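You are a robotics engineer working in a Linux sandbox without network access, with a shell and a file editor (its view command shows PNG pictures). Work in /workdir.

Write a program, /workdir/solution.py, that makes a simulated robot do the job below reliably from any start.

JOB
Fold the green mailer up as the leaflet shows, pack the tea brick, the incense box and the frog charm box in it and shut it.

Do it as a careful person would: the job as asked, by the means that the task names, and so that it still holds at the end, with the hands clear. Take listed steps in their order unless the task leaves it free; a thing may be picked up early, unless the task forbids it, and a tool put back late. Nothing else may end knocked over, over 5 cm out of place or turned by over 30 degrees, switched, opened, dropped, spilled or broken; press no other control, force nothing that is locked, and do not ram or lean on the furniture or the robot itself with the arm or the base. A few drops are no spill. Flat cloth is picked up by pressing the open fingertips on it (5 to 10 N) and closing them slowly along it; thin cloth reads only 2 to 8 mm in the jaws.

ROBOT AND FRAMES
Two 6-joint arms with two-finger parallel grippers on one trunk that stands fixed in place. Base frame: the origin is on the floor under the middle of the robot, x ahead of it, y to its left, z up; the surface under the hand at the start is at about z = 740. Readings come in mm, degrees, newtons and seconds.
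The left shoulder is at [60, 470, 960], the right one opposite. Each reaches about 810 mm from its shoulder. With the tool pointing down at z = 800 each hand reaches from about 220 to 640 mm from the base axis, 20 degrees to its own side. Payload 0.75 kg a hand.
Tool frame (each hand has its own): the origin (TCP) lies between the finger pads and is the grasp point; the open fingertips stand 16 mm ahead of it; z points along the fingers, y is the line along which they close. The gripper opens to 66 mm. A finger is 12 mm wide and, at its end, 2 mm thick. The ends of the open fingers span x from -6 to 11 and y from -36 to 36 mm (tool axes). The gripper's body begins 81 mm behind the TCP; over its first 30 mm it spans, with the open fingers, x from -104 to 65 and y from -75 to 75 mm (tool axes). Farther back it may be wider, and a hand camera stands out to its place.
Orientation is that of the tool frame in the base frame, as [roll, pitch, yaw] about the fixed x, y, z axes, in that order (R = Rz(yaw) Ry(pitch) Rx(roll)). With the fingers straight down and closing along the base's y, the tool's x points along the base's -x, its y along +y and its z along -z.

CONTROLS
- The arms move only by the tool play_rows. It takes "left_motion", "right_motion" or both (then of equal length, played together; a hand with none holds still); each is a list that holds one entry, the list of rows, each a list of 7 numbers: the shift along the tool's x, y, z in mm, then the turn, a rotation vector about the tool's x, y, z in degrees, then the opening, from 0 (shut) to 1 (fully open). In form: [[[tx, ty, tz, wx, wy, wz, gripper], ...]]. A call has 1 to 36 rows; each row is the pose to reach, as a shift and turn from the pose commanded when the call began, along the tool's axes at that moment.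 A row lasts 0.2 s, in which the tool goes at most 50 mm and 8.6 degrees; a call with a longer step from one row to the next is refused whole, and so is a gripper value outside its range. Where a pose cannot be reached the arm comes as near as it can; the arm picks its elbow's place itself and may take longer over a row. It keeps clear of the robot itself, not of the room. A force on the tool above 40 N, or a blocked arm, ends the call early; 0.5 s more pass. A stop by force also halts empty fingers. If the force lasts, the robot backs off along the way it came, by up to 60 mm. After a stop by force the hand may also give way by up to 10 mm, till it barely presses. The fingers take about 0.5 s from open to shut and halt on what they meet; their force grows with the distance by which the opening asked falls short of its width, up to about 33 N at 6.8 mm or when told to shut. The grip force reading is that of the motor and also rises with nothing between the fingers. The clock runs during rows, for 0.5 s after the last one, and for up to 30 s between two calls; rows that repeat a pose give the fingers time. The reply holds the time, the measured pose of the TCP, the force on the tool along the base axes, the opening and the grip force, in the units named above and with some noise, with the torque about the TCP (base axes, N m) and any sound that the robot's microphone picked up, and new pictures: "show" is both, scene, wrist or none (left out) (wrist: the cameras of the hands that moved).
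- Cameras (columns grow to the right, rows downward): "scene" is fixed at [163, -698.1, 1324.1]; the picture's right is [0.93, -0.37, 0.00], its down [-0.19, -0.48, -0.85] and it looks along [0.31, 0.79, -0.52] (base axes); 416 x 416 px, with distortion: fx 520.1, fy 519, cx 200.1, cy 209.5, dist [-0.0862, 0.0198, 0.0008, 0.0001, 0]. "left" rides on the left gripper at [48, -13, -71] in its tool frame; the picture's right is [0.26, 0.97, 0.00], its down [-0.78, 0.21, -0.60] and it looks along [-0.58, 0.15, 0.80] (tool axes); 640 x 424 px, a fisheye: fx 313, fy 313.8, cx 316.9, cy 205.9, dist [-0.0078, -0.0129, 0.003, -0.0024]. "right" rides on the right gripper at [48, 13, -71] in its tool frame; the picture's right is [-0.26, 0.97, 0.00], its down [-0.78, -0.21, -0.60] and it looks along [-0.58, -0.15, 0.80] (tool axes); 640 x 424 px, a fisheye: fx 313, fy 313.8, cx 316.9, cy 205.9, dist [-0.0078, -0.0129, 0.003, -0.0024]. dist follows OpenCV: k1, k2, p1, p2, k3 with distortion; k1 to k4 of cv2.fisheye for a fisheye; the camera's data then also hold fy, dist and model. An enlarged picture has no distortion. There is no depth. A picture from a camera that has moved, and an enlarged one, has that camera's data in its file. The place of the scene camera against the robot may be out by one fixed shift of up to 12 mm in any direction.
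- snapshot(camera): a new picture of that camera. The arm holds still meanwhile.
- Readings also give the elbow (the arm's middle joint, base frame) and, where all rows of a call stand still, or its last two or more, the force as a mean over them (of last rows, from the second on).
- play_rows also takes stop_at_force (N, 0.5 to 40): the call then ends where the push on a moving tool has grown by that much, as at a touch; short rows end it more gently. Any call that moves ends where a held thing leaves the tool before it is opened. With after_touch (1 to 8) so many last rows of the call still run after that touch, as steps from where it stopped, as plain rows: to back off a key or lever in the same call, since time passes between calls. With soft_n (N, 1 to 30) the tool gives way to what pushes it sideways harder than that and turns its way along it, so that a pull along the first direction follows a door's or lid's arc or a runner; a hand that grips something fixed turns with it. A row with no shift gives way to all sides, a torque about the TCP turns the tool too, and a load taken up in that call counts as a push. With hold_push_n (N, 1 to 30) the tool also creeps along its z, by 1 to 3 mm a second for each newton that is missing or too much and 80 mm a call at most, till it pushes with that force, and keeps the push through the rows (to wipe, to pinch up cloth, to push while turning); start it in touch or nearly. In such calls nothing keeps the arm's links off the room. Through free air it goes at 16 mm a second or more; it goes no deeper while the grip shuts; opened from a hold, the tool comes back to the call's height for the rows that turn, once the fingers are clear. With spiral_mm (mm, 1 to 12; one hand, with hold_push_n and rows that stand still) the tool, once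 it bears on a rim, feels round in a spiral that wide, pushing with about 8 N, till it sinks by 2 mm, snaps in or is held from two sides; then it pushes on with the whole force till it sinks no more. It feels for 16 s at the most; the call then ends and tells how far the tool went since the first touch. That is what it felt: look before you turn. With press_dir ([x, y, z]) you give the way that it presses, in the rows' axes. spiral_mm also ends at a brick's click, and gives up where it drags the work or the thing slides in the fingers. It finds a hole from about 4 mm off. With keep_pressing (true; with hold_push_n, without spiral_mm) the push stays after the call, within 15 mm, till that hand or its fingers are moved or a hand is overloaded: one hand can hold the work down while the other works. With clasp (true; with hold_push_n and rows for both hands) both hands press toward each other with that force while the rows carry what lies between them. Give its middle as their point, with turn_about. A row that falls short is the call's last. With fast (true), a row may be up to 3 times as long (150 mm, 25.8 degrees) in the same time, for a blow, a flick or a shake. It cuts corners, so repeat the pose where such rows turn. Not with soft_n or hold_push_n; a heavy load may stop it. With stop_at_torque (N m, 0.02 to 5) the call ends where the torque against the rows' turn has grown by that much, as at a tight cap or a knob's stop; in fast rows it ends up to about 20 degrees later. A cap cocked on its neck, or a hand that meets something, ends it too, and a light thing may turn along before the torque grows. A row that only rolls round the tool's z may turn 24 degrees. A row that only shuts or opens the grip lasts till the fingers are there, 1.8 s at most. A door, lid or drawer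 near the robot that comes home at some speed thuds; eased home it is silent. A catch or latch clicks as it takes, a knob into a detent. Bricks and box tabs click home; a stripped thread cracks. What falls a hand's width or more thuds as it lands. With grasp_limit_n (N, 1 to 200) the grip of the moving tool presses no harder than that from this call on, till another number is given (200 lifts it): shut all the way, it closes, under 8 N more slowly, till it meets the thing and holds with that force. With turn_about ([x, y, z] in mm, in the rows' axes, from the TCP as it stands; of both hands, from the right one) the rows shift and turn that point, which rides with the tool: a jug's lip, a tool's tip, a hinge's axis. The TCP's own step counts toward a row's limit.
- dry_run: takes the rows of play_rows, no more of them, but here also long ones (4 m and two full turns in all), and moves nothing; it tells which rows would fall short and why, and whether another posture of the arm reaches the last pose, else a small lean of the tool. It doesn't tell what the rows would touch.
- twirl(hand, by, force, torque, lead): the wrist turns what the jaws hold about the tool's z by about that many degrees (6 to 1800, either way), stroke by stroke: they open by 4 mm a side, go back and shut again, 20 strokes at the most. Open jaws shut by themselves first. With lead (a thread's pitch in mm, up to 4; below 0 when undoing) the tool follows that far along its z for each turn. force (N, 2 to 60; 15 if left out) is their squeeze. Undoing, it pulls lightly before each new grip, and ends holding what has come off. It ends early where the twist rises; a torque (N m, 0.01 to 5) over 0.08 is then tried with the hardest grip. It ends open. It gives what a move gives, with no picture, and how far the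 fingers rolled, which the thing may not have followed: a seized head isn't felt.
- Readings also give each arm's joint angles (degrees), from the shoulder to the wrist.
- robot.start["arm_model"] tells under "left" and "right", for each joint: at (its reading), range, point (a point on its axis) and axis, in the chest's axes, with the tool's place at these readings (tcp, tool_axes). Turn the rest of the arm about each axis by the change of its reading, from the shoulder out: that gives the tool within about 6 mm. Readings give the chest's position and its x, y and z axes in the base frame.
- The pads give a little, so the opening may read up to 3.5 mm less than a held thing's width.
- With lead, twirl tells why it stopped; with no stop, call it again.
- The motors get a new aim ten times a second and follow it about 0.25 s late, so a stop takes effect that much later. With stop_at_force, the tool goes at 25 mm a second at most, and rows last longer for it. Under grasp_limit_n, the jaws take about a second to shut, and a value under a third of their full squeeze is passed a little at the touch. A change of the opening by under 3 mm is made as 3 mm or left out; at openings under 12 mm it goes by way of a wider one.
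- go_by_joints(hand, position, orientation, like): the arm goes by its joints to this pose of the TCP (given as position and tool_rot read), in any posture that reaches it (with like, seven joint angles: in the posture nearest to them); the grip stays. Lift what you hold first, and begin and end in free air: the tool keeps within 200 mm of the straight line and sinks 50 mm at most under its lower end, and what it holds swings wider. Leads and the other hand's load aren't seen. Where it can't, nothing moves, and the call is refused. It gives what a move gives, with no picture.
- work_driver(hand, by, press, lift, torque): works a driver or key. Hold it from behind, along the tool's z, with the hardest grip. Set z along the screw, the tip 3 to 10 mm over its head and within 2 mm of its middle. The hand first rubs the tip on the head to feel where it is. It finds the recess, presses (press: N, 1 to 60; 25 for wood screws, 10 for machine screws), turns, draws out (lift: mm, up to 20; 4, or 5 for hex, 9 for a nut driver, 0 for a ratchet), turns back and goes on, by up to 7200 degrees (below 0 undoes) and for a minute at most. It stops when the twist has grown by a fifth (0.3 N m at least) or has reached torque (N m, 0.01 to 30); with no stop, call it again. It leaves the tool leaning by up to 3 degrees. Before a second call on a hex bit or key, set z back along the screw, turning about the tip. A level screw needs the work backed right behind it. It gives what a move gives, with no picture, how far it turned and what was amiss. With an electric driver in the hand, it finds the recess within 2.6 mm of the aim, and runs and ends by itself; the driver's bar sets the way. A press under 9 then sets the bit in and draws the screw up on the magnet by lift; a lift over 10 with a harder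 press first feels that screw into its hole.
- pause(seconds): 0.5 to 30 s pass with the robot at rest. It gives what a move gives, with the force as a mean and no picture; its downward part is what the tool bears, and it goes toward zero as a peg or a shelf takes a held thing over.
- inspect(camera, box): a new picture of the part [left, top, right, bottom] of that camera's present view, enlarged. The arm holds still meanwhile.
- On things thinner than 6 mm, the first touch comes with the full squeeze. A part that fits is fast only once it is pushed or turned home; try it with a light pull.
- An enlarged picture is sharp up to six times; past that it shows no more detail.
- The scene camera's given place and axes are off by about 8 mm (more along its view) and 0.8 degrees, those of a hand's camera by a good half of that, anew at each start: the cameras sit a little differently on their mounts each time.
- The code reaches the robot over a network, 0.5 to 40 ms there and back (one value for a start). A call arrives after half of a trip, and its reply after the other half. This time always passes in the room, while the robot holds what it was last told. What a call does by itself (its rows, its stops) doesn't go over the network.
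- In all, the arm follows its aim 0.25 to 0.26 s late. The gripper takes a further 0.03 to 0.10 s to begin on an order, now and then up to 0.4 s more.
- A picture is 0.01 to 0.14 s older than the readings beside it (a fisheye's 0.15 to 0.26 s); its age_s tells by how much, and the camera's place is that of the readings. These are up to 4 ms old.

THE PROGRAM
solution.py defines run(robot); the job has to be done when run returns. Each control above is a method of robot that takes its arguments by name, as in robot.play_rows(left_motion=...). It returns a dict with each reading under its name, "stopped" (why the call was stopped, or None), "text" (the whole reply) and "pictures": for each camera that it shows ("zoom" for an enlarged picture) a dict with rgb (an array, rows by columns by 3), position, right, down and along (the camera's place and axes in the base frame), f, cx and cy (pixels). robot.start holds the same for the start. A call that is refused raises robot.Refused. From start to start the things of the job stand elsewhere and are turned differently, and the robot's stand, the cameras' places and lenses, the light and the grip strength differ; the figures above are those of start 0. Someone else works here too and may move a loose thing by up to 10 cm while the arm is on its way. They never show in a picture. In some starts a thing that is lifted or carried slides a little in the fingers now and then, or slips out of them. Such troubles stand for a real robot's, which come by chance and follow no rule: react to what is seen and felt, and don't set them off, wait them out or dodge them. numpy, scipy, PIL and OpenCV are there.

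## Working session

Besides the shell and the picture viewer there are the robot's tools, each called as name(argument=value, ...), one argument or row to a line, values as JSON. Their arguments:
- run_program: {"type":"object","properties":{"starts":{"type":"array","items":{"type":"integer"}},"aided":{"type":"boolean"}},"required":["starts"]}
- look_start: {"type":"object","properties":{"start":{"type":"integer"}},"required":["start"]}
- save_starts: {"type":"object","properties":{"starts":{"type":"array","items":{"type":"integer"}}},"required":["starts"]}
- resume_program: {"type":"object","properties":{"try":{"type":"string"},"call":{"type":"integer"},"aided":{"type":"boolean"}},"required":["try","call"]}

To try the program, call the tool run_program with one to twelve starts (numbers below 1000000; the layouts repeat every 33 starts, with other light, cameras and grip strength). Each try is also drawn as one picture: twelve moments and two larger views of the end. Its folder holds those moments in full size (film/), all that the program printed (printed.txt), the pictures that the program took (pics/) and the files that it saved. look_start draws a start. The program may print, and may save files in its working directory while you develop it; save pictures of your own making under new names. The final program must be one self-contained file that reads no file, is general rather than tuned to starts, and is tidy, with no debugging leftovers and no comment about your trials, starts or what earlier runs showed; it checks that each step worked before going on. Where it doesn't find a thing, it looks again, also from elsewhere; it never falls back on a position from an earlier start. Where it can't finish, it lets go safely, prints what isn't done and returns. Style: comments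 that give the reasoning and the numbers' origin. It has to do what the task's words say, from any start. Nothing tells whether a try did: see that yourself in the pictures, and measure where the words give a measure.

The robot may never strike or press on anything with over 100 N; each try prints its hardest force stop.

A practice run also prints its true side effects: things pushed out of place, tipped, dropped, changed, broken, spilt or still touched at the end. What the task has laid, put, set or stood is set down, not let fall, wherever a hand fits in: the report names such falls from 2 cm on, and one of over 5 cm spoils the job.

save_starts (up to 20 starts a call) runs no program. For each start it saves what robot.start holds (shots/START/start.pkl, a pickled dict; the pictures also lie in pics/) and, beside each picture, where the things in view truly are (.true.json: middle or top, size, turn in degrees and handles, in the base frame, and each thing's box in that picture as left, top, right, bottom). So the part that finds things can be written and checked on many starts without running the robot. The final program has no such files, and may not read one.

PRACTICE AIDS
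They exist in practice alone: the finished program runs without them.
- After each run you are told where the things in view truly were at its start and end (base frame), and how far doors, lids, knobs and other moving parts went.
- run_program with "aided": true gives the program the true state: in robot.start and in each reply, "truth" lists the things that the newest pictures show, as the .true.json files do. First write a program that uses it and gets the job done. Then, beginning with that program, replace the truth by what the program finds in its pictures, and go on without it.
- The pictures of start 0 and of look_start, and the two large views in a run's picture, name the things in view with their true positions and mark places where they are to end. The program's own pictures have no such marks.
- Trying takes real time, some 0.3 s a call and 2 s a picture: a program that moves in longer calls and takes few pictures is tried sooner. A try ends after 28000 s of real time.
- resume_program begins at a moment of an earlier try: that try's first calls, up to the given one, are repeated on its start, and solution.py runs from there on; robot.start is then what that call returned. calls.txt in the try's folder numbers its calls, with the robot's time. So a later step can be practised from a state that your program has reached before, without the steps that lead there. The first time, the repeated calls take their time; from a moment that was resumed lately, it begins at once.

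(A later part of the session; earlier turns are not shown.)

```bash
cd /workdir/src
python3 - <<'E'
s=open('g_fold.py').read()
old=s[s.index("    def raise_strokes(self):"):s.index("    def roll_strokes(self):")]
new='''    def raise_strokes(self):
        """Poses of the shut hand that push the side wall up by its inner wall, and iron its top flat with the
        fingers' flank. Without that the whole bend may go into the second crease, and the tab would stay too high."""
        keys = [('side', 1), ('top', 1), ('inner', 1)]
        now = vec(*map(self.fold, keys))
        # The outer two creases give by some 25 degrees before the side wall's begins to.
        path = [now + vec(k * (90 - now[0]), 8, 18) * min(give, 1) for give, k in enumerate(np.linspace(0, 1, 19))]

        def stroke(look, heading, x):
            def pose(point, lean):
                return Pose(np.maximum(point, (x, 0, 14)), rz(heading) @ upright(look, 0, lean))
            poses = [pose(self.spot(keys[2], vec(x, INNER + 30, -1.5), zip(keys, folds)), np.interp(folds[0], (10, 70), (42, 62)))
                     for folds in path]
            start = poses[1].moved(40 * Y + 5 * UP)
            return [start.moved(vec(0, 20, 50)), start, *poses[1:], pose(vec(x, 60, 76), 62)]
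        options = {(look, 0, heading, x): stroke(look, heading, x)
                   for look in (180, 90, -90) for heading in (0, -12, -24) for x in (-10, -25)}
        return options[self.choose(self.own, options, ['front', ('front ear', 1), ('back ear', 1), *keys])]

'''
s=s.replace(old,new)
old=s[s.index("        self.go(arm, *rise, speed=12)\n"):s.index("        self.peek('raised')")]
new='''        self.go(arm, *rise[:-1], speed=10)
        self.peek('stop')
        self.go(arm, rise[-1], speed=4)
        self.peek('flat')
        for push in ((0, -5, -8), (0, -8, -16), (0, -6, -24)):
            self.go(arm, *[rise[-1].moved(vec(0, -2, -3), push=push)] * 2)
            self.peek(push)
        self.go(arm, rise[-1], rise[-2], *rise[-4:-12:-2], rise[-12].moved(vec(0, 25, 40)))
        self.expect(dict(zip(keys, (47, 45, 30))))
'''
s=s.replace(old,new).replace("(42, 12, 17)","(47, 45, 30)")
open('g_fold.py','w').write(s)
E
cat > t5.py <<'E'
def trial(b):
    if hasattr(b,'acc'): b.expect({'front':86,'back':86,('front ear',1):90,('front ear',-1):90,('back ear',1):90,('back ear',-1):90,('inner',1):41})
    b.face(1); b.make_side(); b.hands_off(); b.show('end'); b.mark('box')
E
M=385,8,0 python3 dry.py t5.py; ST=069/side-1 ./mk.sh t5.py
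```

```text
   choose (180, 0, 0, -25) 32.0
   choose (90, 0, -33, -48) 20.108145036613692
side       left ease/deck/hand/table [28 63 12 45] right ease/deck/hand/table [23 72 32 90]
end        left ease/deck/hand/table [ 48 115  50 194] right ease/deck/hand/table [ 36 108  50 151]
cpu 1069_start22 ['side-1 454']
```

```bash
cd /workdir && ls runs | tail -3 && tail -4 solution.py | cut -c1-200 && grep -c "iron its top" solution.py
```

```text
068_start22
069_start22
070_start22
    b.expect({'front':90,'back':90})
def trial(b):
    if hasattr(b,'acc'): b.expect({'front':86,'back':86,('front ear',1):90,('front ear',-1):90,('back ear',1):90,('back ear',-1):90,('inner',1):41})
    b.face(1); b.make_side(); b.hands_off(); b.show('end'); b.mark('box')
1
```

resume_program(
  try="069_start22",
  call=454,
  aided=true,
)

```text
start 22: the program ran to its end; ended at 1131 s after 57 calls; force stops 0; side effects: none; picture: runs/071_start22/film.png
truly, at the start (base frame, mm): green mailer middle [340.0, 6.0, 741.0], turned -85.0 degrees; tea brick middle [444.0, 275.0, 748.0], turned 142.0 degrees; green mailer inside top [344.0, 7.0, 743.0], turned -85.0 degrees; incense box middle [358.0, -316.0, 748.0], turned 128.0 degrees; frog charm box middle [476.0, -252.0, 748.0], turned 73.0 degrees; green mailer left back ear middle [413.0, 120.0, 741.0], turned to 0.0 degrees (shut 90.0, open 0.0); green mailer left outer wall middle [329.0, 128.0, 741.0], turned to -0.0 degrees (shut 90.0, open 0.0); green mailer left wall top middle [326.0, 164.0, 741.0], turned to -0.0 degrees (shut 90.0, open 0.0); green mailer left inner wall middle [323.0, 200.0, 741.0], turned to -0.0 degrees (shut 90.0, open 0.0); green mailer left lid wing middle [496.0, 122.0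, 741.0], turned to 0.0 degrees (shut 90.0, open 0.0); green mailer back wall middle [424.0, 14.0, 741.0], turned to -0.0 degrees (shut 90.0, open 0.0); green mailer left front ear middle [248.0, 106.0, 741.0], turned to -0.0 degrees (shut 90.0, open 0.0); green mailer lid middle [506.0, 21.0, 741.0], turned to -0.0 degrees (shut 90.0, open 0.0); green mailer front wall middle [257.0, -1.0, 741.0], turned to 0.0 degrees (shut 90.0, open 0.0); green mailer right inner wall middle [358.0, -188.0, 741.0], turned to -0.0 degrees (shut 90.0, open 0.0); green mailer tuck flap middle [584.0, 28.0, 741.0], turned to -0.0 degrees (shut 90.0, open 0.0)
truly, at the end (base frame, mm): green mailer middle [389.0, 9.0, 741.0], turned -92.0 degrees; tea brick middle [444.0, 275.0, 748.0], turned 142.0 degrees; green mailer inside top [393.0, 9.0, 743.0], turned -92.0 degrees; incense box middle [358.0, -316.0, 748.0], turned 128.0 degrees; frog charm box middle [476.0, -252.0, 748.0], turned 73.0 degrees; green mailer left lid wing middle [444.0, 109.0, 857.0], turned to 0.1 degrees (shut 90.0, open 0.0); green mailer right lid wing middle [437.0, -94.0, 857.0], turned to 1.3 degrees (shut 90.0, open 0.0); green mailer left inner wall middle [394.0, 196.0, 763.0], turned to 42.2 degrees (shut 90.0, open 0.0); green mailer left wall top middle [393.0, 168.0, 742.0], turned to -0.7 degrees (shut 90.0, open 0.0); green mailer tuck flap middle [438.0, 8.0, 936.0], turned to 6.7 degrees (shut 90.0, open 0.0); green mailer right wall top middle [386.0, -76.0, 809.0], turned to 90.2 degrees (shut 90.0, open 0.0); green mailer left back ear middle [420.0, 95.0, 774.0], turned to 86.9 degrees (shut 90.0, open 0.0); small teal cup middle [450.0, -500.0, 759.0], turned -90.0 degrees; green mailer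 left front ear middle [363.0, 96.0, 773.0], turned to 88.6 degrees (shut 90.0, open 0.0); small yellow cup middle [360.0, -500.0, 759.0], turned -90.0 degrees; green mailer left outer wall middle [392.0, 131.0, 742.0], turned to 0.1 degrees (shut 90.0, open 0.0)
truly, parts that move: green mailer left back ear turns from 90 (shut) to 0 (open) degrees: 0 at the start, 0 to 86.9 on the way, 86.9 at the end; green mailer left outer wall turns from 90 (shut) to 0 (open) degrees: -0 at the start, -0 to 0.3 on the way, 0.1 at the end; green mailer left wall top turns from 90 (shut) to 0 (open) degrees: -0 at the start, -0.7 to -0 on the way, -0.7 at the end; green mailer left inner wall turns from 90 (shut) to 0 (open) degrees: -0 at the start, -0 to 42.4 on the way, 42.2 at the end; green mailer left lid wing turns from 90 (shut) to 0 (open) degrees: 0 at the start, 0 to 0.1 on the way, 0.1 at the end; green mailer back wall turns from 90 (shut) to 0 (open) degrees: -0 at the start, -0 to 88.7 on the way, 88.7 at the end; green mailer left front ear turns from 90 (shut) to 0 (open) degrees: -0 at the start, -0 to 92.6 on the way, 88.6 at the end; green mailer lid turns from 90 (shut) to 0 (open) degrees: -0 at the start, -0 to 1.1 on the way, 1 at the end
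   choose (180, 0, 0, -25) 32.0
   choose (90, 0, -33, -48) 17.0
front held at 9.7 297.8 265.6 miss -0.0 -1.0 1.0 F -0 0 -1 gap 29.3 0.1 | oF -0 -1 6 | m 388.4 8.1 -1.0 0.0 back=88.6
stop at -26.0 62.0 87.9 miss -1.0 1.1 -1.9 F -2 0 -0 gap 0.0 22.5 | oF -0 -0 7 | m 388.4 8.0 -1.0 0.0 
flat at -25.7 60.9 74.8 miss -0.7 0.9 -1.2 F -3 2 1 gap 0.0 23.3 | oF -0 -1 6 | m 388.4 8.0 -1.0 0.0 
(0, -5, -8) at -30.6 59.8 64.8 miss -5.6 1.8 -8.2 F -1 2 3 gap 0.0 23.6 | oF -0 -1 7 | m 388.4 8.0 -1.0 0.0 FE+=92.2
(0, -8, -16) at -31.2 58.9 64.4 miss -6.2 0.9 -8.6 F -3 5 8 gap 0.0 23.0 | oF 1 -1 6 | m 388.4 8.0 -1.0 0.0 
(0, -6, -24) at -31.1 59.0 64.3 miss -6.1 1.0 -8.7 F -3 6 17 gap 0.0 22.9 | oF 1 0 5 | m 388.1 8.0 -1.2 0.0 
raised at -23.6 162.7 117.3 miss 1.4 -0.4 -2.0 F 4 -1 -2 gap 0.0 23.5 | oF 0 -0 5 | m 388.2 8.1 -1.3 0.0 I+=42.4
over at -1.7 83.9 23.6 miss -1.7 0.6 -1.7 F -1 1 -1 gap 16.2 0.0 | oF -0 -1 6 | m 388.1 8.0 -1.2 0.0 FE+=86.8 BE+=86.9
squeezed at -1.3 83.9 23.8 miss -1.3 0.6 -1.5 F 1 -1 0 gap 2.2 16.7 | oF -0 -1 6 | m 388.6 7.9 -1.6 0.0 FE+=89.5
down at -1.4 84.5 23.4 miss -1.4 1.1 -2.0 F 0 0 21 gap 2.2 17.1 | oF 1 2 4 | m 388.4 7.6 -1.7 0.0 FE+=88.6
open at 1.9 84.6 25.2 miss 1.9 1.2 -0.1 F -2 2 0 gap 33.1 0.0 | oF -0 1 5 | m 388.9 7.6 -1.9 0.0 
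lifted at 1.1 82.7 117.7 miss 1.1 -0.6 2.4 F 3 -3 -0 gap 33.1 0.0 | oF 0 0 6 | m 388.7 7.6 -1.8 0.0 
12 at -1.0 87.2 65.4 miss -1.0 4.2 -4.6 F 2 -1 2 gap 0.0 24.0 | oF -0 0 6 | m 388.9 7.6 -1.9 0.0 
21 at -5.9 91.7 52.0 miss -5.9 8.7 -18.0 F 0 -1 2 gap 0.0 24.0 | oF 1 0 6 | m 388.9 7.6 -1.9 0.0 
side own -0,-0,3 oth 1,1,0 m 389 9 -2 0 | 
end own 0,-1,0 oth -1,-1,2 m 389 9 -2 0 |
```

```bash
cd /workdir && python3 tmp/dump.py 071 460 472; cd src; cat > t5.py <<'E'
def trial(b):
    b.expect({('inner',1):41,('top',1):0,('side',1):0}); arm=b.own; rise=b.raise_strokes()
    b.approach(arm,rise); b.go(arm,*rise[:2],speed=10)
    for k in range(2,14,1):
        b.go(arm,rise[k],speed=10); b.peek(k)
        if k in(2,5,8): b.show(f'k{k}',at=(0,120,40),mm=130)
E
```

```text
460 1033 [ 10 299 265] miss [-0. -1.  1.] gap 29 F [ 0  0 -1] | [-50 -48  52] miss [ 0.9 -1.  -2. ] gap 2 F [ 0 -1  6]
461 inspect ([388.0, 8.0, 741.0], -1.0)
462 inspect ([388.0, 8.0, 741.0], -1.0)
463 1040 [-25 234  92] miss [ 2.  -4.3 16.8] gap 0 F [1 0 3] | [-50 -48  52] miss [ 0.9 -0.9 -2. ] gap 2 F [ 1 -1  7]
464 1042 [-25 234  92] miss [ 0.3 -0.6  1.6] gap 0 F [0 0 0] | [-50 -48  52] miss [ 0.9 -0.9 -2. ] gap 2 F [ 0 -1  6]
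465 1049 [-25  61  90] miss [-1.   1.1 -1.9] gap 0 F [-2  0  0] | [-50 -48  52] miss [ 0.9 -1.  -2. ] gap 2 F [0 0 7]
466 inspect ([388.0, 8.0, 741.0], -1.0)
467 1051 [-25  60  76] miss [-0.7  0.9 -1.2] gap 0 F [-3  2  1] | [-50 -48  52] miss [ 0.9 -1.  -2. ] gap 2 F [ 0 -1  6]
468 inspect ([388.0, 8.0, 741.0], -1.0)
469 1053 [-25  58  73] miss [-5.6  1.8 -8.2] gap 0 F [-1  2  3] | [-50 -48  52] miss [ 1.  -1.1 -2. ] gap 2 F [ 0 -1  7]
470 inspect ([388.0, 8.0, 742.0], -1.0)
471 1054 [-25  58  73] miss [-6.2  0.9 -8.6] gap 0 F [-3  5  8] | [-50 -48  52] miss [ 1.  -1.1 -2.1] gap 2 F [ 1 -1  6]
472 inspect ([388.0, 8.0, 741.0], -1.0)
```

```bash
cd /workdir/src; ST=071/@462 ./mk.sh t5.py
```

```text
071_start22 ['@462 462']
```

resume_program(
  try="071_start22",
  call=462,
  aided=true,
)

```text
start 22: the program ran to its end; ended at 1062 s after 30 calls; force stops 0; side effects: post box front is still touched; picture: runs/072_start22/film.png
truly, at the start (base frame, mm): green mailer middle [340.0, 6.0, 741.0], turned -85.0 degrees; tea brick middle [444.0, 275.0, 748.0], turned 142.0 degrees; green mailer inside top [344.0, 7.0, 743.0], turned -85.0 degrees; incense box middle [358.0, -316.0, 748.0], turned 128.0 degrees; frog charm box middle [476.0, -252.0, 748.0], turned 73.0 degrees; green mailer left back ear middle [413.0, 120.0, 741.0], turned to 0.0 degrees (shut 90.0, open 0.0); green mailer left outer wall middle [329.0, 128.0, 741.0], turned to -0.0 degrees (shut 90.0, open 0.0); green mailer left wall top middle [326.0, 164.0, 741.0], turned to -0.0 degrees (shut 90.0, open 0.0); green mailer left inner wall middle [323.0, 200.0, 741.0], turned to -0.0 degrees (shut 90.0, open 0.0); green mailer left lid wing middle [496.0, 122.0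, 741.0], turned to 0.0 degrees (shut 90.0, open 0.0); green mailer back wall middle [424.0, 14.0, 741.0], turned to -0.0 degrees (shut 90.0, open 0.0); green mailer left front ear middle [248.0, 106.0, 741.0], turned to -0.0 degrees (shut 90.0, open 0.0); green mailer lid middle [506.0, 21.0, 741.0], turned to -0.0 degrees (shut 90.0, open 0.0); green mailer front wall middle [257.0, -1.0, 741.0], turned to 0.0 degrees (shut 90.0, open 0.0); green mailer right inner wall middle [358.0, -188.0, 741.0], turned to -0.0 degrees (shut 90.0, open 0.0); green mailer tuck flap middle [584.0, 28.0, 741.0], turned to -0.0 degrees (shut 90.0, open 0.0)
truly, at the end (base frame, mm): green mailer middle [388.0, 8.0, 741.0], turned -91.0 degrees; tea brick middle [444.0, 275.0, 748.0], turned 142.0 degrees; green mailer inside top [392.0, 8.0, 743.0], turned -91.0 degrees; incense box middle [358.0, -316.0, 748.0], turned 128.0 degrees; frog charm box middle [476.0, -252.0, 748.0], turned 73.0 degrees; green mailer right front ear middle [359.0, -77.0, 773.0], turned to 89.4 degrees (shut 90.0, open 0.0); green mailer right wall top middle [387.0, -77.0, 809.0], turned to 90.2 degrees (shut 90.0, open 0.0); green mailer front wall middle [338.0, 9.0, 775.0], turned to 90.8 degrees (shut 90.0, open 0.0); green mailer right inner wall middle [387.0, -73.0, 776.0], turned to 89.2 degrees (shut 90.0, open 0.0); green mailer right outer wall middle [387.0, -81.0, 775.0], turned to 89.6 degrees (shut 90.0, open 0.0); green mailer left front ear middle [363.0, 93.0, 773.0], turned to 90.2 degrees (shut 90.0, open 0.0); green mailer left lid wing middle [443.0, 108.0, 857.0], turned to 0.1 degrees (shut 90.0, open 0.0); green mailer right back ear middle [416.0, -78.0, 774.0], turned to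 89.4 degrees (shut 90.0, open 0.0); green mailer left back ear middle [419.0, 94.0, 774.0], turned to 85.3 degrees (shut 90.0, open 0.0); green mailer left inner wall middle [393.0, 192.0, 765.0], turned to 47.1 degrees (shut 90.0, open 0.0); green mailer left outer wall middle [391.0, 130.0, 742.0], turned to 0.1 degrees (shut 90.0, open 0.0)
truly, parts that move: green mailer left back ear turns from 90 (shut) to 0 (open) degrees: 0 at the start, 0 to 85.3 on the way, 85.3 at the end; green mailer left outer wall turns from 90 (shut) to 0 (open) degrees: -0 at the start, -0 to 12.8 on the way, 0.1 at the end; green mailer left wall top turns from 90 (shut) to 0 (open) degrees: -0 at the start, -0.3 to 9.7 on the way, -0.3 at the end; green mailer left inner wall turns from 90 (shut) to 0 (open) degrees: -0 at the start, -0 to 89.5 on the way, 47.1 at the end; green mailer left lid wing turns from 90 (shut) to 0 (open) degrees: 0 at the start, 0 to 0.1 on the way, 0.1 at the end; green mailer back wall turns from 90 (shut) to 0 (open) degrees: -0 at the start, -0 to 88.6 on the way, 88.6 at the end; green mailer left front ear turns from 90 (shut) to 0 (open) degrees: -0 at the start, -0 to 90.2 on the way, 90.2 at the end; green mailer lid turns from 90 (shut) to 0 (open) degrees: -0 at the start, -0 to 1.1 on the way, 1 at the end
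   choose (180, 0, 0, -25) 32.0
2 at -24.7 176.9 35.1 miss 0.3 3.1 -1.4 F -3 1 -0 gap 0.0 24.5 | oF -0 0 7 | m 388.4 8.0 -1.0 0.0 front=90.8 back=88.6 FE+=90.2 S+=3.1 T+=4.7 I+=60.4 FE-=89.4 BE-=89.4 S-=89.6 T-=90.2 I-=89.2
k2 own 0,3,-1 oth 1,-1,-2 m 388 8 -1 0 | 
3 at -25.5 173.9 40.2 miss -0.5 3.5 -3.6 F -1 1 -2 gap 0.0 24.2 | oF -0 -1 7 | m 388.4 8.0 -1.0 0.0 BE+=85.3 S+=6.0
4 at -24.9 168.7 47.9 miss 0.1 2.3 -2.9 F 0 1 -1 gap 0.0 23.5 | oF 1 -1 7 | m 388.4 8.0 -1.0 0.0 S+=10.4 T+=5.7 I+=62.4
5 at -25.1 163.7 55.2 miss -0.1 1.9 -2.2 F -0 2 -2 gap 0.0 23.5 | oF 0 -0 7 | m 388.4 8.0 -1.0 0.0 S+=12.8 T+=6.7 I+=67.1
k5 own -0,2,-2 oth 1,-1,-2 m 388 8 -1 0 | 
6 at -25.5 159.1 60.6 miss -0.5 2.4 -3.0 F -1 1 -1 gap 0.0 23.8 | oF -0 -1 6 | m 388.4 8.0 -1.0 0.0 S+=11.6 T+=7.9 I+=74.0
7 at -24.6 153.2 68.6 miss 0.4 2.2 -0.8 F 1 1 1 gap 0.0 23.2 | oF -1 -0 7 | m 388.4 8.0 -1.0 0.0 T+=8.8 I+=79.5
8 at -24.8 146.1 74.2 miss 0.2 1.2 -0.3 F -0 2 0 gap 0.0 24.0 | oF 0 -0 6 | m 388.4 8.0 -1.0 0.0 S+=10.4 T+=9.7 I+=84.9
k8 own 0,1,-0 oth 1,-1,-2 m 388 8 -1 0 | 
9 at -24.2 140.1 78.1 miss 0.8 1.9 -1.1 F -1 0 1 gap 0.0 24.2 | oF -0 -1 6 | m 388.4 8.0 -1.0 0.0 S+=9.7 I+=89.5
10 at -26.1 131.6 83.0 miss -1.1 0.3 -0.3 F -2 1 -0 gap 0.0 23.6 | oF -0 -1 6 | m 388.4 8.0 -1.0 0.0 S+=0.1 T+=-0.3 I+=47.1
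11 at -26.3 124.8 86.3 miss -1.3 0.8 -0.4 F -2 1 0 gap 0.0 24.1 | oF -0 0 5 | m 388.4 8.0 -1.0 0.0 
12 at -26.2 117.1 90.2 miss -1.2 0.7 0.7 F -2 1 0 gap 0.0 23.8 | oF -1 -0 7 | m 388.4 8.0 -1.0 0.0 
13 at -26.6 110.9 90.9 miss -1.6 2.2 -0.7 F -2 1 0 gap 0.0 24.0 | oF -0 -1 6 | m 388.4 8.0 -1.0 0.0
```

```bash
cd /workdir; dev/v.sh 3 500 'v*'
```

```text
(no output)
```

View /workdir/tmp/s.png

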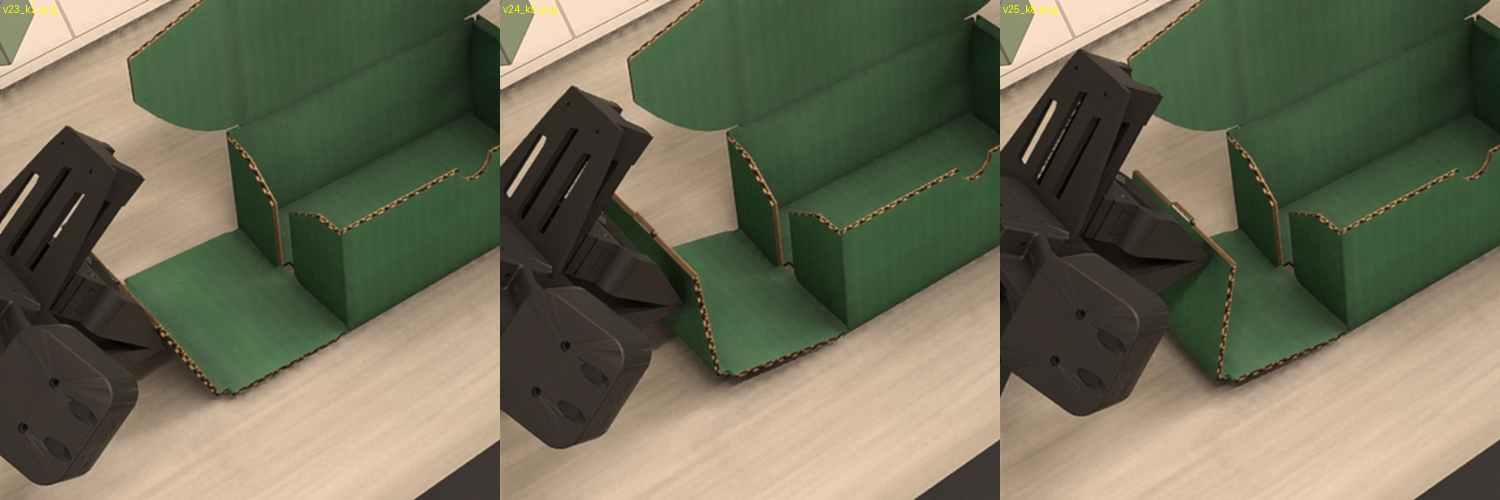

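```bash
cd /workdir/src
python3 - <<'E'
s=open('g_fold.py').read()
old=s[s.index("        now = vec(*map(self.fold, keys))\n        # The outer two"):s.index("        options = {(look, 0, heading, x)")]
new='''        # The finger first rises with the cut edge, which would jam on it, then stays low till the inner wall stands:
        # only there has it the leverage to break the side wall's fresh crease.
        path = [(238, 60, 42), (238, 7, 42), (215, 7, 42), (196, 25, 42)]
        for side in np.linspace(0, 90, 19):
            point = self.spot(keys[2], vec(0, INNER + 22, -1.5), zip(keys, (side, 10, 75 - side / 6)))
            path.append((*point[1:], np.interp(side, (10, 70), (42, 62))))

        def stroke(look, heading, x):
            return [Pose((x, y, z), rz(heading) @ upright(look, 0, lean)) for y, z, lean in path + [(60, 76, 62)]]
'''
s=s.replace(old,new)
s=s.replace('''        self.go(arm, *rise[:-1], speed=10)
        self.peek('stop')
''','''        self.go(arm, *rise[:5], speed=10)
        self.peek('up')
        self.go(arm, *rise[5:12], speed=10)
        self.peek('half')
        self.go(arm, *rise[12:-1], speed=10)
        self.peek('stop')
''')
s=s.replace("        self.peek('raised')\n","        self.report_view('raised')\n")
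open('g_fold.py','w').write(s)
E
cat > t5.py <<'E'
def trial(b):
    if hasattr(b,'acc'): b.expect({'front':86,'back':86,('front ear',1):90,('front ear',-1):90,('back ear',1):90,('back ear',-1):90,('inner',1):41})
    b.face(1); b.make_side(); b.hands_off(); b.show('end'); b.mark('box')
E
M=385,8,0 python3 dry.py t5.py; ST=069/side-1 ./mk.sh t5.py
```

```text
   choose (180, 0, 0, -25) 29.53542673966092
   choose (90, 0, -33, -48) 20.108145036613692
raised     left ease/deck/hand/table [37 63 50 20] right ease/deck/hand/table [23 72 50 90]
side       left ease/deck/hand/table [ 28  65  12 101] right ease/deck/hand/table [29 82 32 91]
end        left ease/deck/hand/table [ 48 115  50 194] right ease/deck/hand/table [ 36 108  50 151]
cpu 1069_start22 ['side-1 454']
```

resume_program(
  try="069_start22",
  call=454,
  aided=true,
)

```text
start 22: the program ran to its end; ended at 1134 s after 61 calls; force stops 0; side effects: none; picture: runs/073_start22/film.png
truly, at the start (base frame, mm): green mailer middle [340.0, 6.0, 741.0], turned -85.0 degrees; tea brick middle [444.0, 275.0, 748.0], turned 142.0 degrees; green mailer inside top [344.0, 7.0, 743.0], turned -85.0 degrees; incense box middle [358.0, -316.0, 748.0], turned 128.0 degrees; frog charm box middle [476.0, -252.0, 748.0], turned 73.0 degrees; green mailer left back ear middle [413.0, 120.0, 741.0], turned to 0.0 degrees (shut 90.0, open 0.0); green mailer left outer wall middle [329.0, 128.0, 741.0], turned to -0.0 degrees (shut 90.0, open 0.0); green mailer left wall top middle [326.0, 164.0, 741.0], turned to -0.0 degrees (shut 90.0, open 0.0); green mailer left inner wall middle [323.0, 200.0, 741.0], turned to -0.0 degrees (shut 90.0, open 0.0); green mailer left lid wing middle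 [496.0, 122.0, 741.0], turned to 0.0 degrees (shut 90.0, open 0.0); green mailer back wall middle [424.0, 14.0, 741.0], turned to -0.0 degrees (shut 90.0, open 0.0); green mailer left front ear middle [248.0, 106.0, 741.0], turned to -0.0 degrees (shut 90.0, open 0.0); green mailer lid middle [506.0, 21.0, 741.0], turned to -0.0 degrees (shut 90.0, open 0.0); green mailer front wall middle [257.0, -1.0, 741.0], turned to 0.0 degrees (shut 90.0, open 0.0); green mailer right inner wall middle [358.0, -188.0, 741.0], turned to -0.0 degrees (shut 90.0, open 0.0); green mailer tuck flap middle [584.0, 28.0, 741.0], turned to -0.0 degrees (shut 90.0, open 0.0)
truly, at the end (base frame, mm): green mailer middle [388.0, 8.0, 741.0], turned -91.0 degrees; tea brick middle [444.0, 275.0, 748.0], turned 142.0 degrees; green mailer inside top [392.0, 8.0, 743.0], turned -91.0 degrees; incense box middle [358.0, -316.0, 748.0], turned 128.0 degrees; frog charm box middle [476.0, -252.0, 748.0], turned 73.0 degrees; green mailer left lid wing middle [438.0, 108.0, 857.0], turned to 0.1 degrees (shut 90.0, open 0.0); green mailer left inner wall middle [393.0, 185.0, 783.0], turned to 47.6 degrees (shut 90.0, open 0.0); green mailer right lid wing middle [432.0, -95.0, 857.0], turned to 1.3 degrees (shut 90.0, open 0.0); green mailer left wall top middle [392.0, 165.0, 754.0], turned to 1.3 degrees (shut 90.0, open 0.0); green mailer right wall top middle [386.0, -77.0, 809.0], turned to 90.2 degrees (shut 90.0, open 0.0); green mailer tuck flap middle [429.0, 7.0, 936.0], turned to 6.7 degrees (shut 90.0, open 0.0); green mailer left outer wall middle [391.0, 129.0, 748.0], turned to 10.3 degrees (shut 90.0, open 0.0); small teal cup middle [450.0, -500.0, 759.0], turned -90.0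 degrees; small yellow cup middle [360.0, -500.0, 759.0], turned -90.0 degrees; green mailer left back ear middle [418.0, 93.0, 773.0], turned to 87.0 degrees (shut 90.0, open 0.0); green mailer left front ear middle [363.0, 95.0, 773.0], turned to 86.3 degrees (shut 90.0, open 0.0)
truly, parts that move: green mailer left back ear turns from 90 (shut) to 0 (open) degrees: 0 at the start, 0 to 89.3 on the way, 87 at the end; green mailer left outer wall turns from 90 (shut) to 0 (open) degrees: -0 at the start, -0 to 18 on the way, 10.3 at the end; green mailer left wall top turns from 90 (shut) to 0 (open) degrees: -0 at the start, -0.2 to 9.5 on the way, 1.3 at the end; green mailer left inner wall turns from 90 (shut) to 0 (open) degrees: -0 at the start, -0 to 87.3 on the way, 47.6 at the end; green mailer left lid wing turns from 90 (shut) to 0 (open) degrees: 0 at the start, 0 to 0.1 on the way, 0.1 at the end; green mailer back wall turns from 90 (shut) to 0 (open) degrees: -0 at the start, -0 to 91.1 on the way, 91.1 at the end; green mailer left front ear turns from 90 (shut) to 0 (open) degrees: -0 at the start, -0 to 90.7 on the way, 86.3 at the end; green mailer lid turns from 90 (shut) to 0 (open) degrees: -0 at the start, -0 to 1.1 on the way, 1 at the end
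   choose (180, 0, 0, -25) 29.5
   choose (90, 0, -33, -48) 17.0
front held at 9.7 297.8 265.6 miss -0.0 -1.0 1.0 F -1 0 -1 gap 29.3 0.1 | oF -1 -0 6 | m 388.2 8.1 -1.3 0.0 back=88.6
up at -27.1 169.0 23.7 miss -2.1 2.1 -0.6 F -2 1 0 gap 0.0 24.4 | oF -1 0 7 | m 388.1 8.0 -1.2 0.0 S+=3.8 T+=5.4 I+=62.0
half at -22.9 143.9 65.3 miss 2.1 2.1 -0.7 F 0 0 1 gap 0.0 25.0 | oF -0 0 6 | m 388.6 7.6 -1.7 0.0 S+=18.0 T+=9.5 I+=83.2
stop at -26.1 69.7 83.4 miss -1.1 2.3 -2.2 F -0 1 -0 gap 0.0 25.5 | oF -0 0 6 | m 388.6 7.6 -1.7 0.0 S+=2.1 I+=68.9
flat at -26.5 61.2 75.4 miss -1.5 1.2 -0.6 F -3 3 1 gap 0.0 25.4 | oF 0 0 6 | m 388.6 7.6 -1.7 0.0 S+=0.2 I+=80.4
(0, -5, -8) at -30.8 56.9 65.1 miss -5.8 -1.1 -7.9 F -0 1 0 gap 0.0 24.9 | oF -0 0 6 | m 388.6 7.6 -1.7 0.0 I+=87.1
(0, -8, -16) at -31.3 57.1 64.6 miss -6.3 -0.9 -8.4 F -1 1 7 gap 0.0 25.2 | oF 1 -0 6 | m 388.6 7.6 -1.7 0.0 S+=1.0
(0, -6, -24) at -31.4 56.9 64.6 miss -6.4 -1.1 -8.4 F 0 2 15 gap 0.0 25.1 | oF 1 1 5 | m 388.6 7.6 -1.7 0.0 
raised own 1,-1,1 oth 1,-1,-2 m 389 8 -2 0 | T+=1.3 I+=47.6
over at -0.1 84.3 23.8 miss -0.1 0.9 -1.5 F 0 1 -0 gap 15.8 0.0 | oF 1 1 6 | m 388.6 7.6 -1.7 0.0 FE+=89.1 BE+=86.4 S+=10.3
squeezed at 0.2 84.3 24.0 miss 0.2 0.9 -1.3 F -0 1 -1 gap 2.4 16.5 | oF 0 -1 5 | m 388.6 7.6 -1.7 0.0 BE+=89.3
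down at -0.3 85.3 21.6 miss -0.3 2.0 -3.8 F 3 -2 19 gap 2.5 15.1 | oF 1 3 4 | m 388.4 7.4 -1.7 0.0 FE+=87.8 BE+=87.8
open at -1.8 85.7 21.8 miss -1.8 2.4 -3.5 F 2 -1 -2 gap 33.2 0.1 | oF 1 1 6 | m 388.1 8.0 -1.2 0.0 FE+=86.8 BE+=87.0
lifted at 2.2 81.5 117.6 miss 2.2 -1.8 2.2 F 4 -4 1 gap 33.2 0.0 | oF -0 0 7 | m 388.1 8.1 -1.2 0.0 
12 at -2.7 84.6 65.1 miss -2.7 1.6 -4.9 F 1 -1 2 gap 0.0 24.4 | oF 1 -0 6 | m 388.1 8.0 -1.2 0.0 
21 at -5.7 87.5 56.1 miss -5.7 4.5 -13.9 F 0 -0 8 gap 0.0 24.6 | oF -1 1 6 | m 388.1 8.0 -1.2 0.0 
side own 1,-1,0 oth 1,2,1 m 388 8 -1 0 | 
end own -0,0,2 oth 0,1,1 m 388 8 -1 0 |
```

```bash
cd /workdir/src
cat > t5.py <<'E'
def trial(b):
    if hasattr(b,'acc'): b.expect({'front':86,'back':86,('front ear',1):90,('front ear',-1):90,('back ear',1):90,('back ear',-1):90,('inner',1):41})
    b.face(1); b.locate()
    F=Flap([('top',1),('inner',1)],('inner',1),(-10,INNER_END))
    b.lift_by(F,('side',1),65,[BASE_POINTS,BASE_POINTS],0); b.mark('broken')
    b.make_side(); b.hands_off(); b.show('end'); b.mark('box')
E
M=385,8,0 python3 dry.py t5.py; ST=069/side-1 ./mk.sh t5.py
```

```text
   choose (-90, 0) 31.48241839358061
   pin [  0. -40.   3.] [ 0.2 -0.  -1. ]
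pulled     left ease/deck/hand/table [ 31 140  50  75] right ease/deck/hand/table [36 61 50 80]
rest       left ease/deck/hand/table [ 56 153  50 174]
   choose (180, 0, 0, -25) 29.53542673966092
   choose (90, 0, -33, -48) 20.108145036613692
raised     right ease/deck/hand/table [23 61 50 80] left ease/deck/hand/table [37 63 50 20]
side       left ease/deck/hand/table [ 28  65  12 101] right ease/deck/hand/table [29 82 32 91]
end        left ease/deck/hand/table [ 48 115  50 194] right ease/deck/hand/table [ 36 108  50 151]
cpu 2069_start22 ['side-1 454']
```

resume_program(
  try="069_start22",
  call=454,
  aided=true,
)

```text
start 22: the program ran to its end; ended at 1155 s after 62 calls; force stops 1, the hardest at 45 N; side effects: post box front is still touched; post box left inner is still touched; picture: runs/074_start22/film.png
truly, at the start (base frame, mm): green mailer middle [340.0, 6.0, 741.0], turned -85.0 degrees; tea brick middle [444.0, 275.0, 748.0], turned 142.0 degrees; green mailer inside top [344.0, 7.0, 743.0], turned -85.0 degrees; incense box middle [358.0, -316.0, 748.0], turned 128.0 degrees; frog charm box middle [476.0, -252.0, 748.0], turned 73.0 degrees; green mailer left back ear middle [413.0, 120.0, 741.0], turned to 0.0 degrees (shut 90.0, open 0.0); green mailer left outer wall middle [329.0, 128.0, 741.0], turned to -0.0 degrees (shut 90.0, open 0.0); green mailer left wall top middle [326.0, 164.0, 741.0], turned to -0.0 degrees (shut 90.0, open 0.0); green mailer left inner wall middle [323.0, 200.0, 741.0], turned to -0.0 degrees (shut 90.0, open 0.0); green mailer left lid wing middle [496.0, 122.0, 741.0], turned to 0.0 degrees (shut 90.0, open 0.0); green mailer back wall middle [424.0, 14.0, 741.0], turned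 to -0.0 degrees (shut 90.0, open 0.0); green mailer left front ear middle [248.0, 106.0, 741.0], turned to -0.0 degrees (shut 90.0, open 0.0); green mailer lid middle [506.0, 21.0, 741.0], turned to -0.0 degrees (shut 90.0, open 0.0); green mailer front wall middle [257.0, -1.0, 741.0], turned to 0.0 degrees (shut 90.0, open 0.0); green mailer right inner wall middle [358.0, -188.0, 741.0], turned to -0.0 degrees (shut 90.0, open 0.0); green mailer tuck flap middle [584.0, 28.0, 741.0], turned to -0.0 degrees (shut 90.0, open 0.0)
truly, at the end (base frame, mm): green mailer middle [388.0, 4.0, 741.0], turned -93.0 degrees; tea brick middle [444.0, 275.0, 748.0], turned 142.0 degrees; green mailer inside top [392.0, 4.0, 743.0], turned -93.0 degrees; incense box middle [358.0, -316.0, 748.0], turned 128.0 degrees; frog charm box middle [476.0, -252.0, 748.0], turned 73.0 degrees; green mailer left inner wall middle [393.0, 99.0, 806.0], turned to 47.4 degrees (shut 90.0, open 0.0); green mailer right front ear middle [356.0, -79.0, 773.0], turned to 89.4 degrees (shut 90.0, open 0.0); green mailer left wall top middle [395.0, 133.0, 796.0], turned to 70.4 degrees (shut 90.0, open 0.0); green mailer left back ear middle [422.0, 85.0, 774.0], turned to 95.0 degrees (shut 90.0, open 0.0); green mailer left front ear middle [365.0, 87.0, 773.0], turned to 97.6 degrees (shut 90.0, open 0.0); green mailer right wall top middle [384.0, -81.0, 809.0], turned to 90.2 degrees (shut 90.0, open 0.0); green mailer front wall middle [339.0, 7.0, 775.0], turned to 91.0 degrees (shut 90.0, open 0.0); green mailer left outer wall middle [394.0, 114.0, 767.0], turned to 50.4 degrees (shut 90.0, open 0.0); green mailer right inner wall middle [384.0, -77.0, 776.0], turned to 89.2 degrees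 (shut 90.0, open 0.0); green mailer left lid wing middle [446.0, 103.0, 857.0], turned to 0.1 degrees (shut 90.0, open 0.0); green mailer right outer wall middle [384.0, -84.0, 775.0], turned to 89.6 degrees (shut 90.0, open 0.0)
truly, parts that move: green mailer left back ear turns from 90 (shut) to 0 (open) degrees: 0 at the start, 0 to 103.2 on the way, 95 at the end; green mailer left outer wall turns from 90 (shut) to 0 (open) degrees: -0 at the start, -0 to 90.4 on the way, 50.4 at the end; green mailer left wall top turns from 90 (shut) to 0 (open) degrees: -0 at the start, -0.2 to 85.8 on the way, 70.4 at the end; green mailer left inner wall turns from 90 (shut) to 0 (open) degrees: -0 at the start, -0 to 80 on the way, 47.4 at the end; green mailer left lid wing turns from 90 (shut) to 0 (open) degrees: 0 at the start, 0 to 0.1 on the way, 0.1 at the end; green mailer back wall turns from 90 (shut) to 0 (open) degrees: -0 at the start, -0 to 88.7 on the way, 88.7 at the end; green mailer left front ear turns from 90 (shut) to 0 (open) degrees: -0 at the start, -0 to 107.5 on the way, 97.6 at the end; green mailer lid turns from 90 (shut) to 0 (open) degrees: -0 at the start, -0 to 1.1 on the way, 0.9 at the end
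   choose (-90, 0) 32.0
   pin [  0. -40.   3.] [ 0.1 -0.2 -1. ]
   press [ 5.  6. 23.]
cam at -11.0 147.4 50.1 miss -1.0 1.2 -1.4 F -1 2 -1 gap 46.1 0.2 | oF 4 6 24 | m 387.8 8.0 -1.2 0.0 back=88.6 S+=4.6 T+=6.2 I+=68.0
pinched at -9.6 167.4 48.8 miss 0.4 -1.6 1.4 F 0 -0 0 gap 1.8 32.1 | oF 5 5 23 | m 387.8 8.0 -1.2 0.0 S+=6.3 T+=6.9 I+=66.4
   pin [  0. -20.   3.] [ 0.1  0.2 -1. ]
   press [ 2.  3. 20.]
pulled at -11.3 121.3 106.2 miss -1.3 0.5 -3.2 F 2 -1 -6 gap 1.8 32.0 | oF 1 3 22 | m 387.4 8.6 -0.9 0.0 S+=62.9 T+=-0.0 I+=27.2
pulled own -1,0,-3 oth -0,0,-1 m 387 9 -1 0 | 
rest own -1,1,1 oth -0,0,-1 m 387 9 -1 0 | BE+=86.6 I+=40.4
   choose (180, 0, 0, -25) 29.5
   choose (90, 0, -33, -48) 17.0
front held at 10.4 298.7 267.2 miss -0.3 0.3 2.6 F 0 -0 -0 gap 53.0 0.2 | oF 3 4 5 | m 386.6 8.3 -1.6 0.0 
up at -25.8 166.5 23.2 miss -0.8 -0.4 -1.1 F 0 -0 -1 gap 0.0 22.3 | oF 2 3 6 | m 386.1 8.0 -1.2 0.0 S+=28.7 T+=0.8
half at -23.8 142.0 66.9 miss 1.2 0.3 0.8 F -0 -1 -1 gap 0.0 22.2 | oF 3 2 6 | m 386.1 8.0 -1.2 0.0 S+=44.9
stop at -25.9 68.4 85.1 miss -0.9 0.9 -0.5 F -2 3 2 gap 0.0 22.9 | oF 1 2 6 | m 386.1 7.7 -1.3 0.0 BE+=90.1 S+=90.4 T+=7.1 I+=60.7
flat at -24.0 60.4 78.1 miss 1.0 0.4 2.1 F -2 3 1 gap 0.0 22.6 | oF 2 2 7 | m 386.1 7.7 -1.3 0.0 T+=10.5 I+=80.0
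(0, -5, -8) at -25.4 57.7 75.4 miss -0.4 -0.3 2.4 F -3 5 10 gap 0.0 22.5 | oF 1 2 6 | m 386.1 7.7 -1.3 0.0 T+=27.5 I+=68.1
(0, -8, -16) at -25.7 56.8 75.0 miss -0.7 -1.2 2.0 F -1 5 15 gap 0.0 22.0 | oF 2 3 6 | m 386.1 7.7 -1.3 0.0 T+=33.5 I+=64.4
(0, -6, -24) at -25.6 58.1 69.6 miss -0.6 0.1 -3.4 F 2 0 17 gap 0.0 23.1 | oF 1 2 5 | m 386.1 7.7 -1.3 0.0 S+=86.1 T+=85.8 I+=35.0
raised own 1,0,-2 oth -1,-1,-1 m 386 8 -1 0 | S+=46.6 T+=43.7 I+=43.5
! 513 ['stops so far: 1, the hardest at 45 N', 'stopped in row 5 (left hand): the force on the tool passed its limit at 45 N (the readings are from after the stop); the commanded pose is now the measured one']
FAIL 515 Trouble('a move was cut short: stopped in row 5 (left hand): the force on the tool passed its limit at 45 N (the readings are from after the stop); the commanded pose is now the measured one') ['trial:1451', 'make_side:1237', 'go:669', 'play:666']
ERR own -0,0,0 oth 0,-0,-0 m 388 4 -3 0 | FE+=97.6 BE+=95.0 S+=50.4 T+=70.4 I+=47.4
```

```bash
cd /workdir/src
python3 - <<'E'
s=open('g_fold.py').read()
old=s[s.index("    def roll_strokes(self):"):s.index("    def make_side(self):")]
new='''    def roll_strokes(self):
        """Poses in which the outer finger stands the side wall up, while the inner one hovers over the inner wall
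        and then takes it down into the box."""
        def tool(lean):
            return turn(-12 * Y) @ upright(180, 0, lean)
        poses = [finger_at(self.spot(('side', 1), vec(0, SIDE + 56, -1), {('side', 1): side}), tool(min(110 - side, 60)), -Y)
                 for side in np.linspace(30, 90, 13)]
        for curl in steps(90, 176, 5):
            reach, lean = np.interp(curl, (87, 110, 140, 180), (55, 44, 40, 44)), np.interp(curl, (87, 125), (20, 0))
            point = self.spot(('inner', 1), vec(0, INNER + reach, -1.5), dict(zip(SIDE_CREASES, (90, curl / 2, curl / 2))))
            poses.append(finger_at(point, tool(lean), Y, min((SIDE + 3 - point[1]) / cos(lean) / 66, 1)))
        return [poses[0].moved(vec(0, 35, 30)), *poses]

'''
s=s.replace(old,new)
s=s.replace('''        self.go(arm, *roll, speed=10)
        self.peek('over')
''','''        self.go(arm, *roll[:14], speed=10)
        self.peek('stood')
        self.go(arm, *roll[14:], speed=10)
        self.peek('over')
''')
open('g_fold.py','w').write(s)
s=open('c_card.py').read()
s=s.replace("BASE_POINTS = ","SIDE_CREASES = [('side', 1), ('top', 1), ('inner', 1)]\nBASE_POINTS = ")
open('c_card.py','w').write(s)
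E
cat > t5.py <<'E'
def trial(b):
    if hasattr(b,'acc'): b.expect({'front':86,'back':86,('front ear',1):90,('front ear',-1):90,('back ear',1):90,('back ear',-1):90,('inner',1):41})
    b.face(1); b.locate()
    b.make_side(); b.hands_off(); b.show('end'); b.mark('box')
E
M=385,8,0 python3 dry.py t5.py; ST=074/broken ./mk.sh t5.py
```

```text
   choose (180, 0, 0, -25) 29.53542673966092Traceback (most recent call last):
  File "/workdir/src/dry.py", line 30, in <module>
    t=time.time(); trial(Dry()); print('cpu %.0f'%(time.time()-t))
                   ~~~~~^^^^^^^
  File "/workdir/tmp/all.py", line 1446, in trial
    b.make_side(); b.hands_off(); b.show('end'); b.mark('box')
    ~~~~~~~~~~~^^
  File "/workdir/tmp/all.py", line 1210, in make_side
    avoid = np.vstack([self.sweep(arm, rise), self.sweep(arm, self.roll_strokes())])
                                              ~~~~~~~~~~^^^^^^^^^^^^^^^^^^^^^^^^^^
  File "/workdir/tmp/all.py", line 768, in sweep
    raise Trouble(f'the {arm.name} hand cannot make its stroke')
Trouble: the left hand cannot make its stroke
074_start22 ['broken 479']
```

```bash
cd /workdir/src && cat > t4.py <<'E'
def trial(b):
  arm=b.own
  for lx in(12,6,0,-6,-12,-18,-24,-30):
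    row=[]
    for lean in range(60,-1,-6):
      side=min(110-lean,90)
      p=finger_at(b.spot(('side',1),vec(0,SIDE+56,-1),{('side',1):side}),turn(lx*Y)@upright(180,0,lean),-Y)
      Q=arm.postures(*b.to_base(p)); row.append(' '.join('%d/%d/%d:%d'%(q[3],q[4],q[5],arm.ease(q)) for q in Q))
    print(lx,' | '.join(row))
  print(arm.limits)
E
M=385,8,0 python3 dry.py t4.py
```

```text
12 87/55/142:47 -92/-55/-37:49 | 79/51/151:38 -100/-51/-28:51 | 70/48/162:27 -109/-48/-17:48 | 60/47/173:16 -119/-47/-6:47 | -129/-48/4:48 | 40/50/-164:25 -139/-50/15:50 | 32/54/-155:34 -147/-54/24:42 | 24/59/-148:41 -155/-59/31:34 | 18/64/-142:43 -161/-64/37:28 | 13/71/-138:40 -166/-71/41:23 | 9/77/-134:36 -170/-77/45:19
6 91/53/133:50 -88/-53/-46:50 | 84/47/143:46 -95/-47/-36:47 | 75/43/154:35 -104/-43/-25:43 | 63/41/167:22 -116/-41/-12:41 | -128/-41/0:41 | 40/43/-166:23 -139/-43/13:43 | 29/47/-155:34 -150/-47/24:39 | 21/52/-147:42 -158/-52/32:31 | 14/57/-140:46 -165/-57/39:24 | 9/64/-135:43 -170/-64/44:19 | 4/71/-132:39
0 97/50/124:50 -82/-50/-55:50 | 90/44/133:44 -89/-44/-46:44 | 81/39/145:39 -98/-39/-34:39 | 68/35/159:30 -111/-35/-20:35 | -125/-34/-4:34 | 39/35/-168:21 -140/-35/11:35 | 27/39/-155:34 -152/-39/24:37 | 17/44/-145:44 -162/-44/34:27 | 10/50/-137:49 -169/-50/42:20 | 4/57/-132:46 | 0/64/-128:42
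-6 103/49/114:49 -76/-49/-65:49 | 97/41/123:41 -82/-41/-56:41 | 89/35/134:35 -90/-35/-45:35 | 75/29/149:29 -104/-29/-30:29 | 58/27/169:20 -121/-27/-10:27 | 39/28/-170:19 -140/-28/9:28 | 23/31/-153:31 -156/-31/26:31 | 12/37/-141:37 -167/-37/38:22 | 4/44/-133:44 | -1/51/-127:48 | -5/58/-123:45
-12 109/48/104:48 -70/-48/-75:48 | 106/39/111:39 -73/-39/-68:39 | 99/31/120:31 -80/-31/-59:31 | 87/24/135:24 -92/-24/-44:24 | 66/20/158:20 -113/-20/-21:20 | 40/20/-172:17 -139/-20/7:20 | 18/24/-149:24 -161/-24/30:24 | 4/30/-135:30 | -3/37/-126:37 | -8/45/-121:45 171/-45/58:18 | -12/53/-117:47 167/-53/62:22
-18 116/48/93:48 -63/-48/-86:48 | 115/39/98:39 -64/-39/-81:39 | 112/30/105:30 -67/-30/-74:30 | 103/21/116:21 -76/-21/-63:21 | 82/14/140:14 -97/-14/-39:14 | -138/-12/4:12 | 8/16/-140:16 -171/-16/39:16 | -6/24/-124:24 173/-24/55:16 | -13/32/-116:32 166/-32/63:23 | -17/40/-112:40 162/-40/67:27 | -20/48/-109:48 159/-48/70:30
-24 124/49/82:49 -55/-49/-97:49 | 125/39/84:39 -54/-39/-95:39 | 126/30/88:30 -53/-30/-91:30 | 125/20/93:20 -54/-20/-86:20 | 116/10/104:10 -63/-10/-75:10 | 50/4/173:4 -129/-4/-6:4 | -15/10/-118:10 164/-10/61:10 | -24/19/-107:19 155/-19/72:19 | -27/28/-103:28 152/-28/76:28 | -28/37/-101:37 151/-37/78:37 | -29/45/-100:45 150/-45/79:39
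-30 130/51/71:51 -49/-51/-108:51 | 135/42/72:42 -44/-42/-107:42 | 140/32/72:32 -39/-32/-107:32 | 146/22/70:22 -33/-22/-109:22 | 157/12/62:12 -22/-12/-117:12 | -155/4/18:4 24/-4/-161:4 | -65/8/-68:8 114/-8/111:8 | -49/17/-82:17 130/-17/97:17 | -44/26/-86:26 135/-26/93:26 | -41/35/-88:35 138/-35/91:35 | -39/43/-90:43 140/-43/89:43
[[-175.  175.]
 [-104.   70.]
 [   2.  178.]
 [-175.  175.]
 [-105.  126.]
 [-175.  175.]]
cpu 0
```

```bash
cd /workdir/src && python3 - <<'E'
s=open('g_fold.py').read()
old=s[s.index("    def roll_strokes(self):"):s.index("    def make_side(self):")]
new='''    def roll_strokes(self):
        """Poses in which the inner finger pushes the side up, close to its top, and then takes the inner wall down
        into the box, while the outer finger comes in behind the side wall."""
        def pose(side, curl):
            reach, lean = np.interp(curl, (100, 115, 140, 180), (18, 36, 40, 44)), np.interp(curl, (110, 140), (22, 0))
            point = self.spot(('inner', 1), vec(0, INNER + reach, -1.5), zip(SIDE_CREASES, (side, curl / 2, curl / 2)))
            outside = SIDE + np.interp(curl, (100, 115), (50, 3))
            grip = min((outside - point[1]) / cos(lean) / 66, 1) if curl > 100 else 1
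            return finger_at(point, turn(-12 * Y) @ upright(180, 0, lean), Y, grip)
        poses = [pose(side, min(side + 50, 100)) for side in np.linspace(25, 90, 14)]
        poses += [pose(90, curl) for curl in (*steps(100, 115, 2.5), *steps(115, 176, 5))]
        return [poses[0].moved(vec(0, 15, 50)), *poses]

'''
s=s.replace(old,new)
s=s.replace("roll[:14]","roll[:15]").replace('''        self.go(arm, *roll[14:], speed=10)''','''        self.go(arm, *roll[15:21], speed=10)
        self.peek('caught')
        self.go(arm, *roll[21:], speed=10)''')
open('g_fold.py','w').write(s)
E
M=385,8,0 python3 dry.py t5.py; ST=074/broken ./mk.sh t5.py
```

```text
   choose (180, 0, 0, -25) 29.53542673966092Traceback (most recent call last):
  File "/workdir/src/dry.py", line 30, in <module>
    t=time.time(); trial(Dry()); print('cpu %.0f'%(time.time()-t))
                   ~~~~~^^^^^^^
  File "/workdir/tmp/all.py", line 1448, in trial
    b.make_side(); b.hands_off(); b.show('end'); b.mark('box')
    ~~~~~~~~~~~^^
  File "/workdir/tmp/all.py", line 1210, in make_side
    avoid = np.vstack([self.sweep(arm, rise), self.sweep(arm, self.roll_strokes())])
                                              ~~~~~~~~~~^^^^^^^^^^^^^^^^^^^^^^^^^^
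  File "/workdir/tmp/all.py", line 768, in sweep
    raise Trouble(f'the {arm.name} hand cannot make its stroke')
Trouble: the left hand cannot make its stroke
074_start22 ['broken 479']
```

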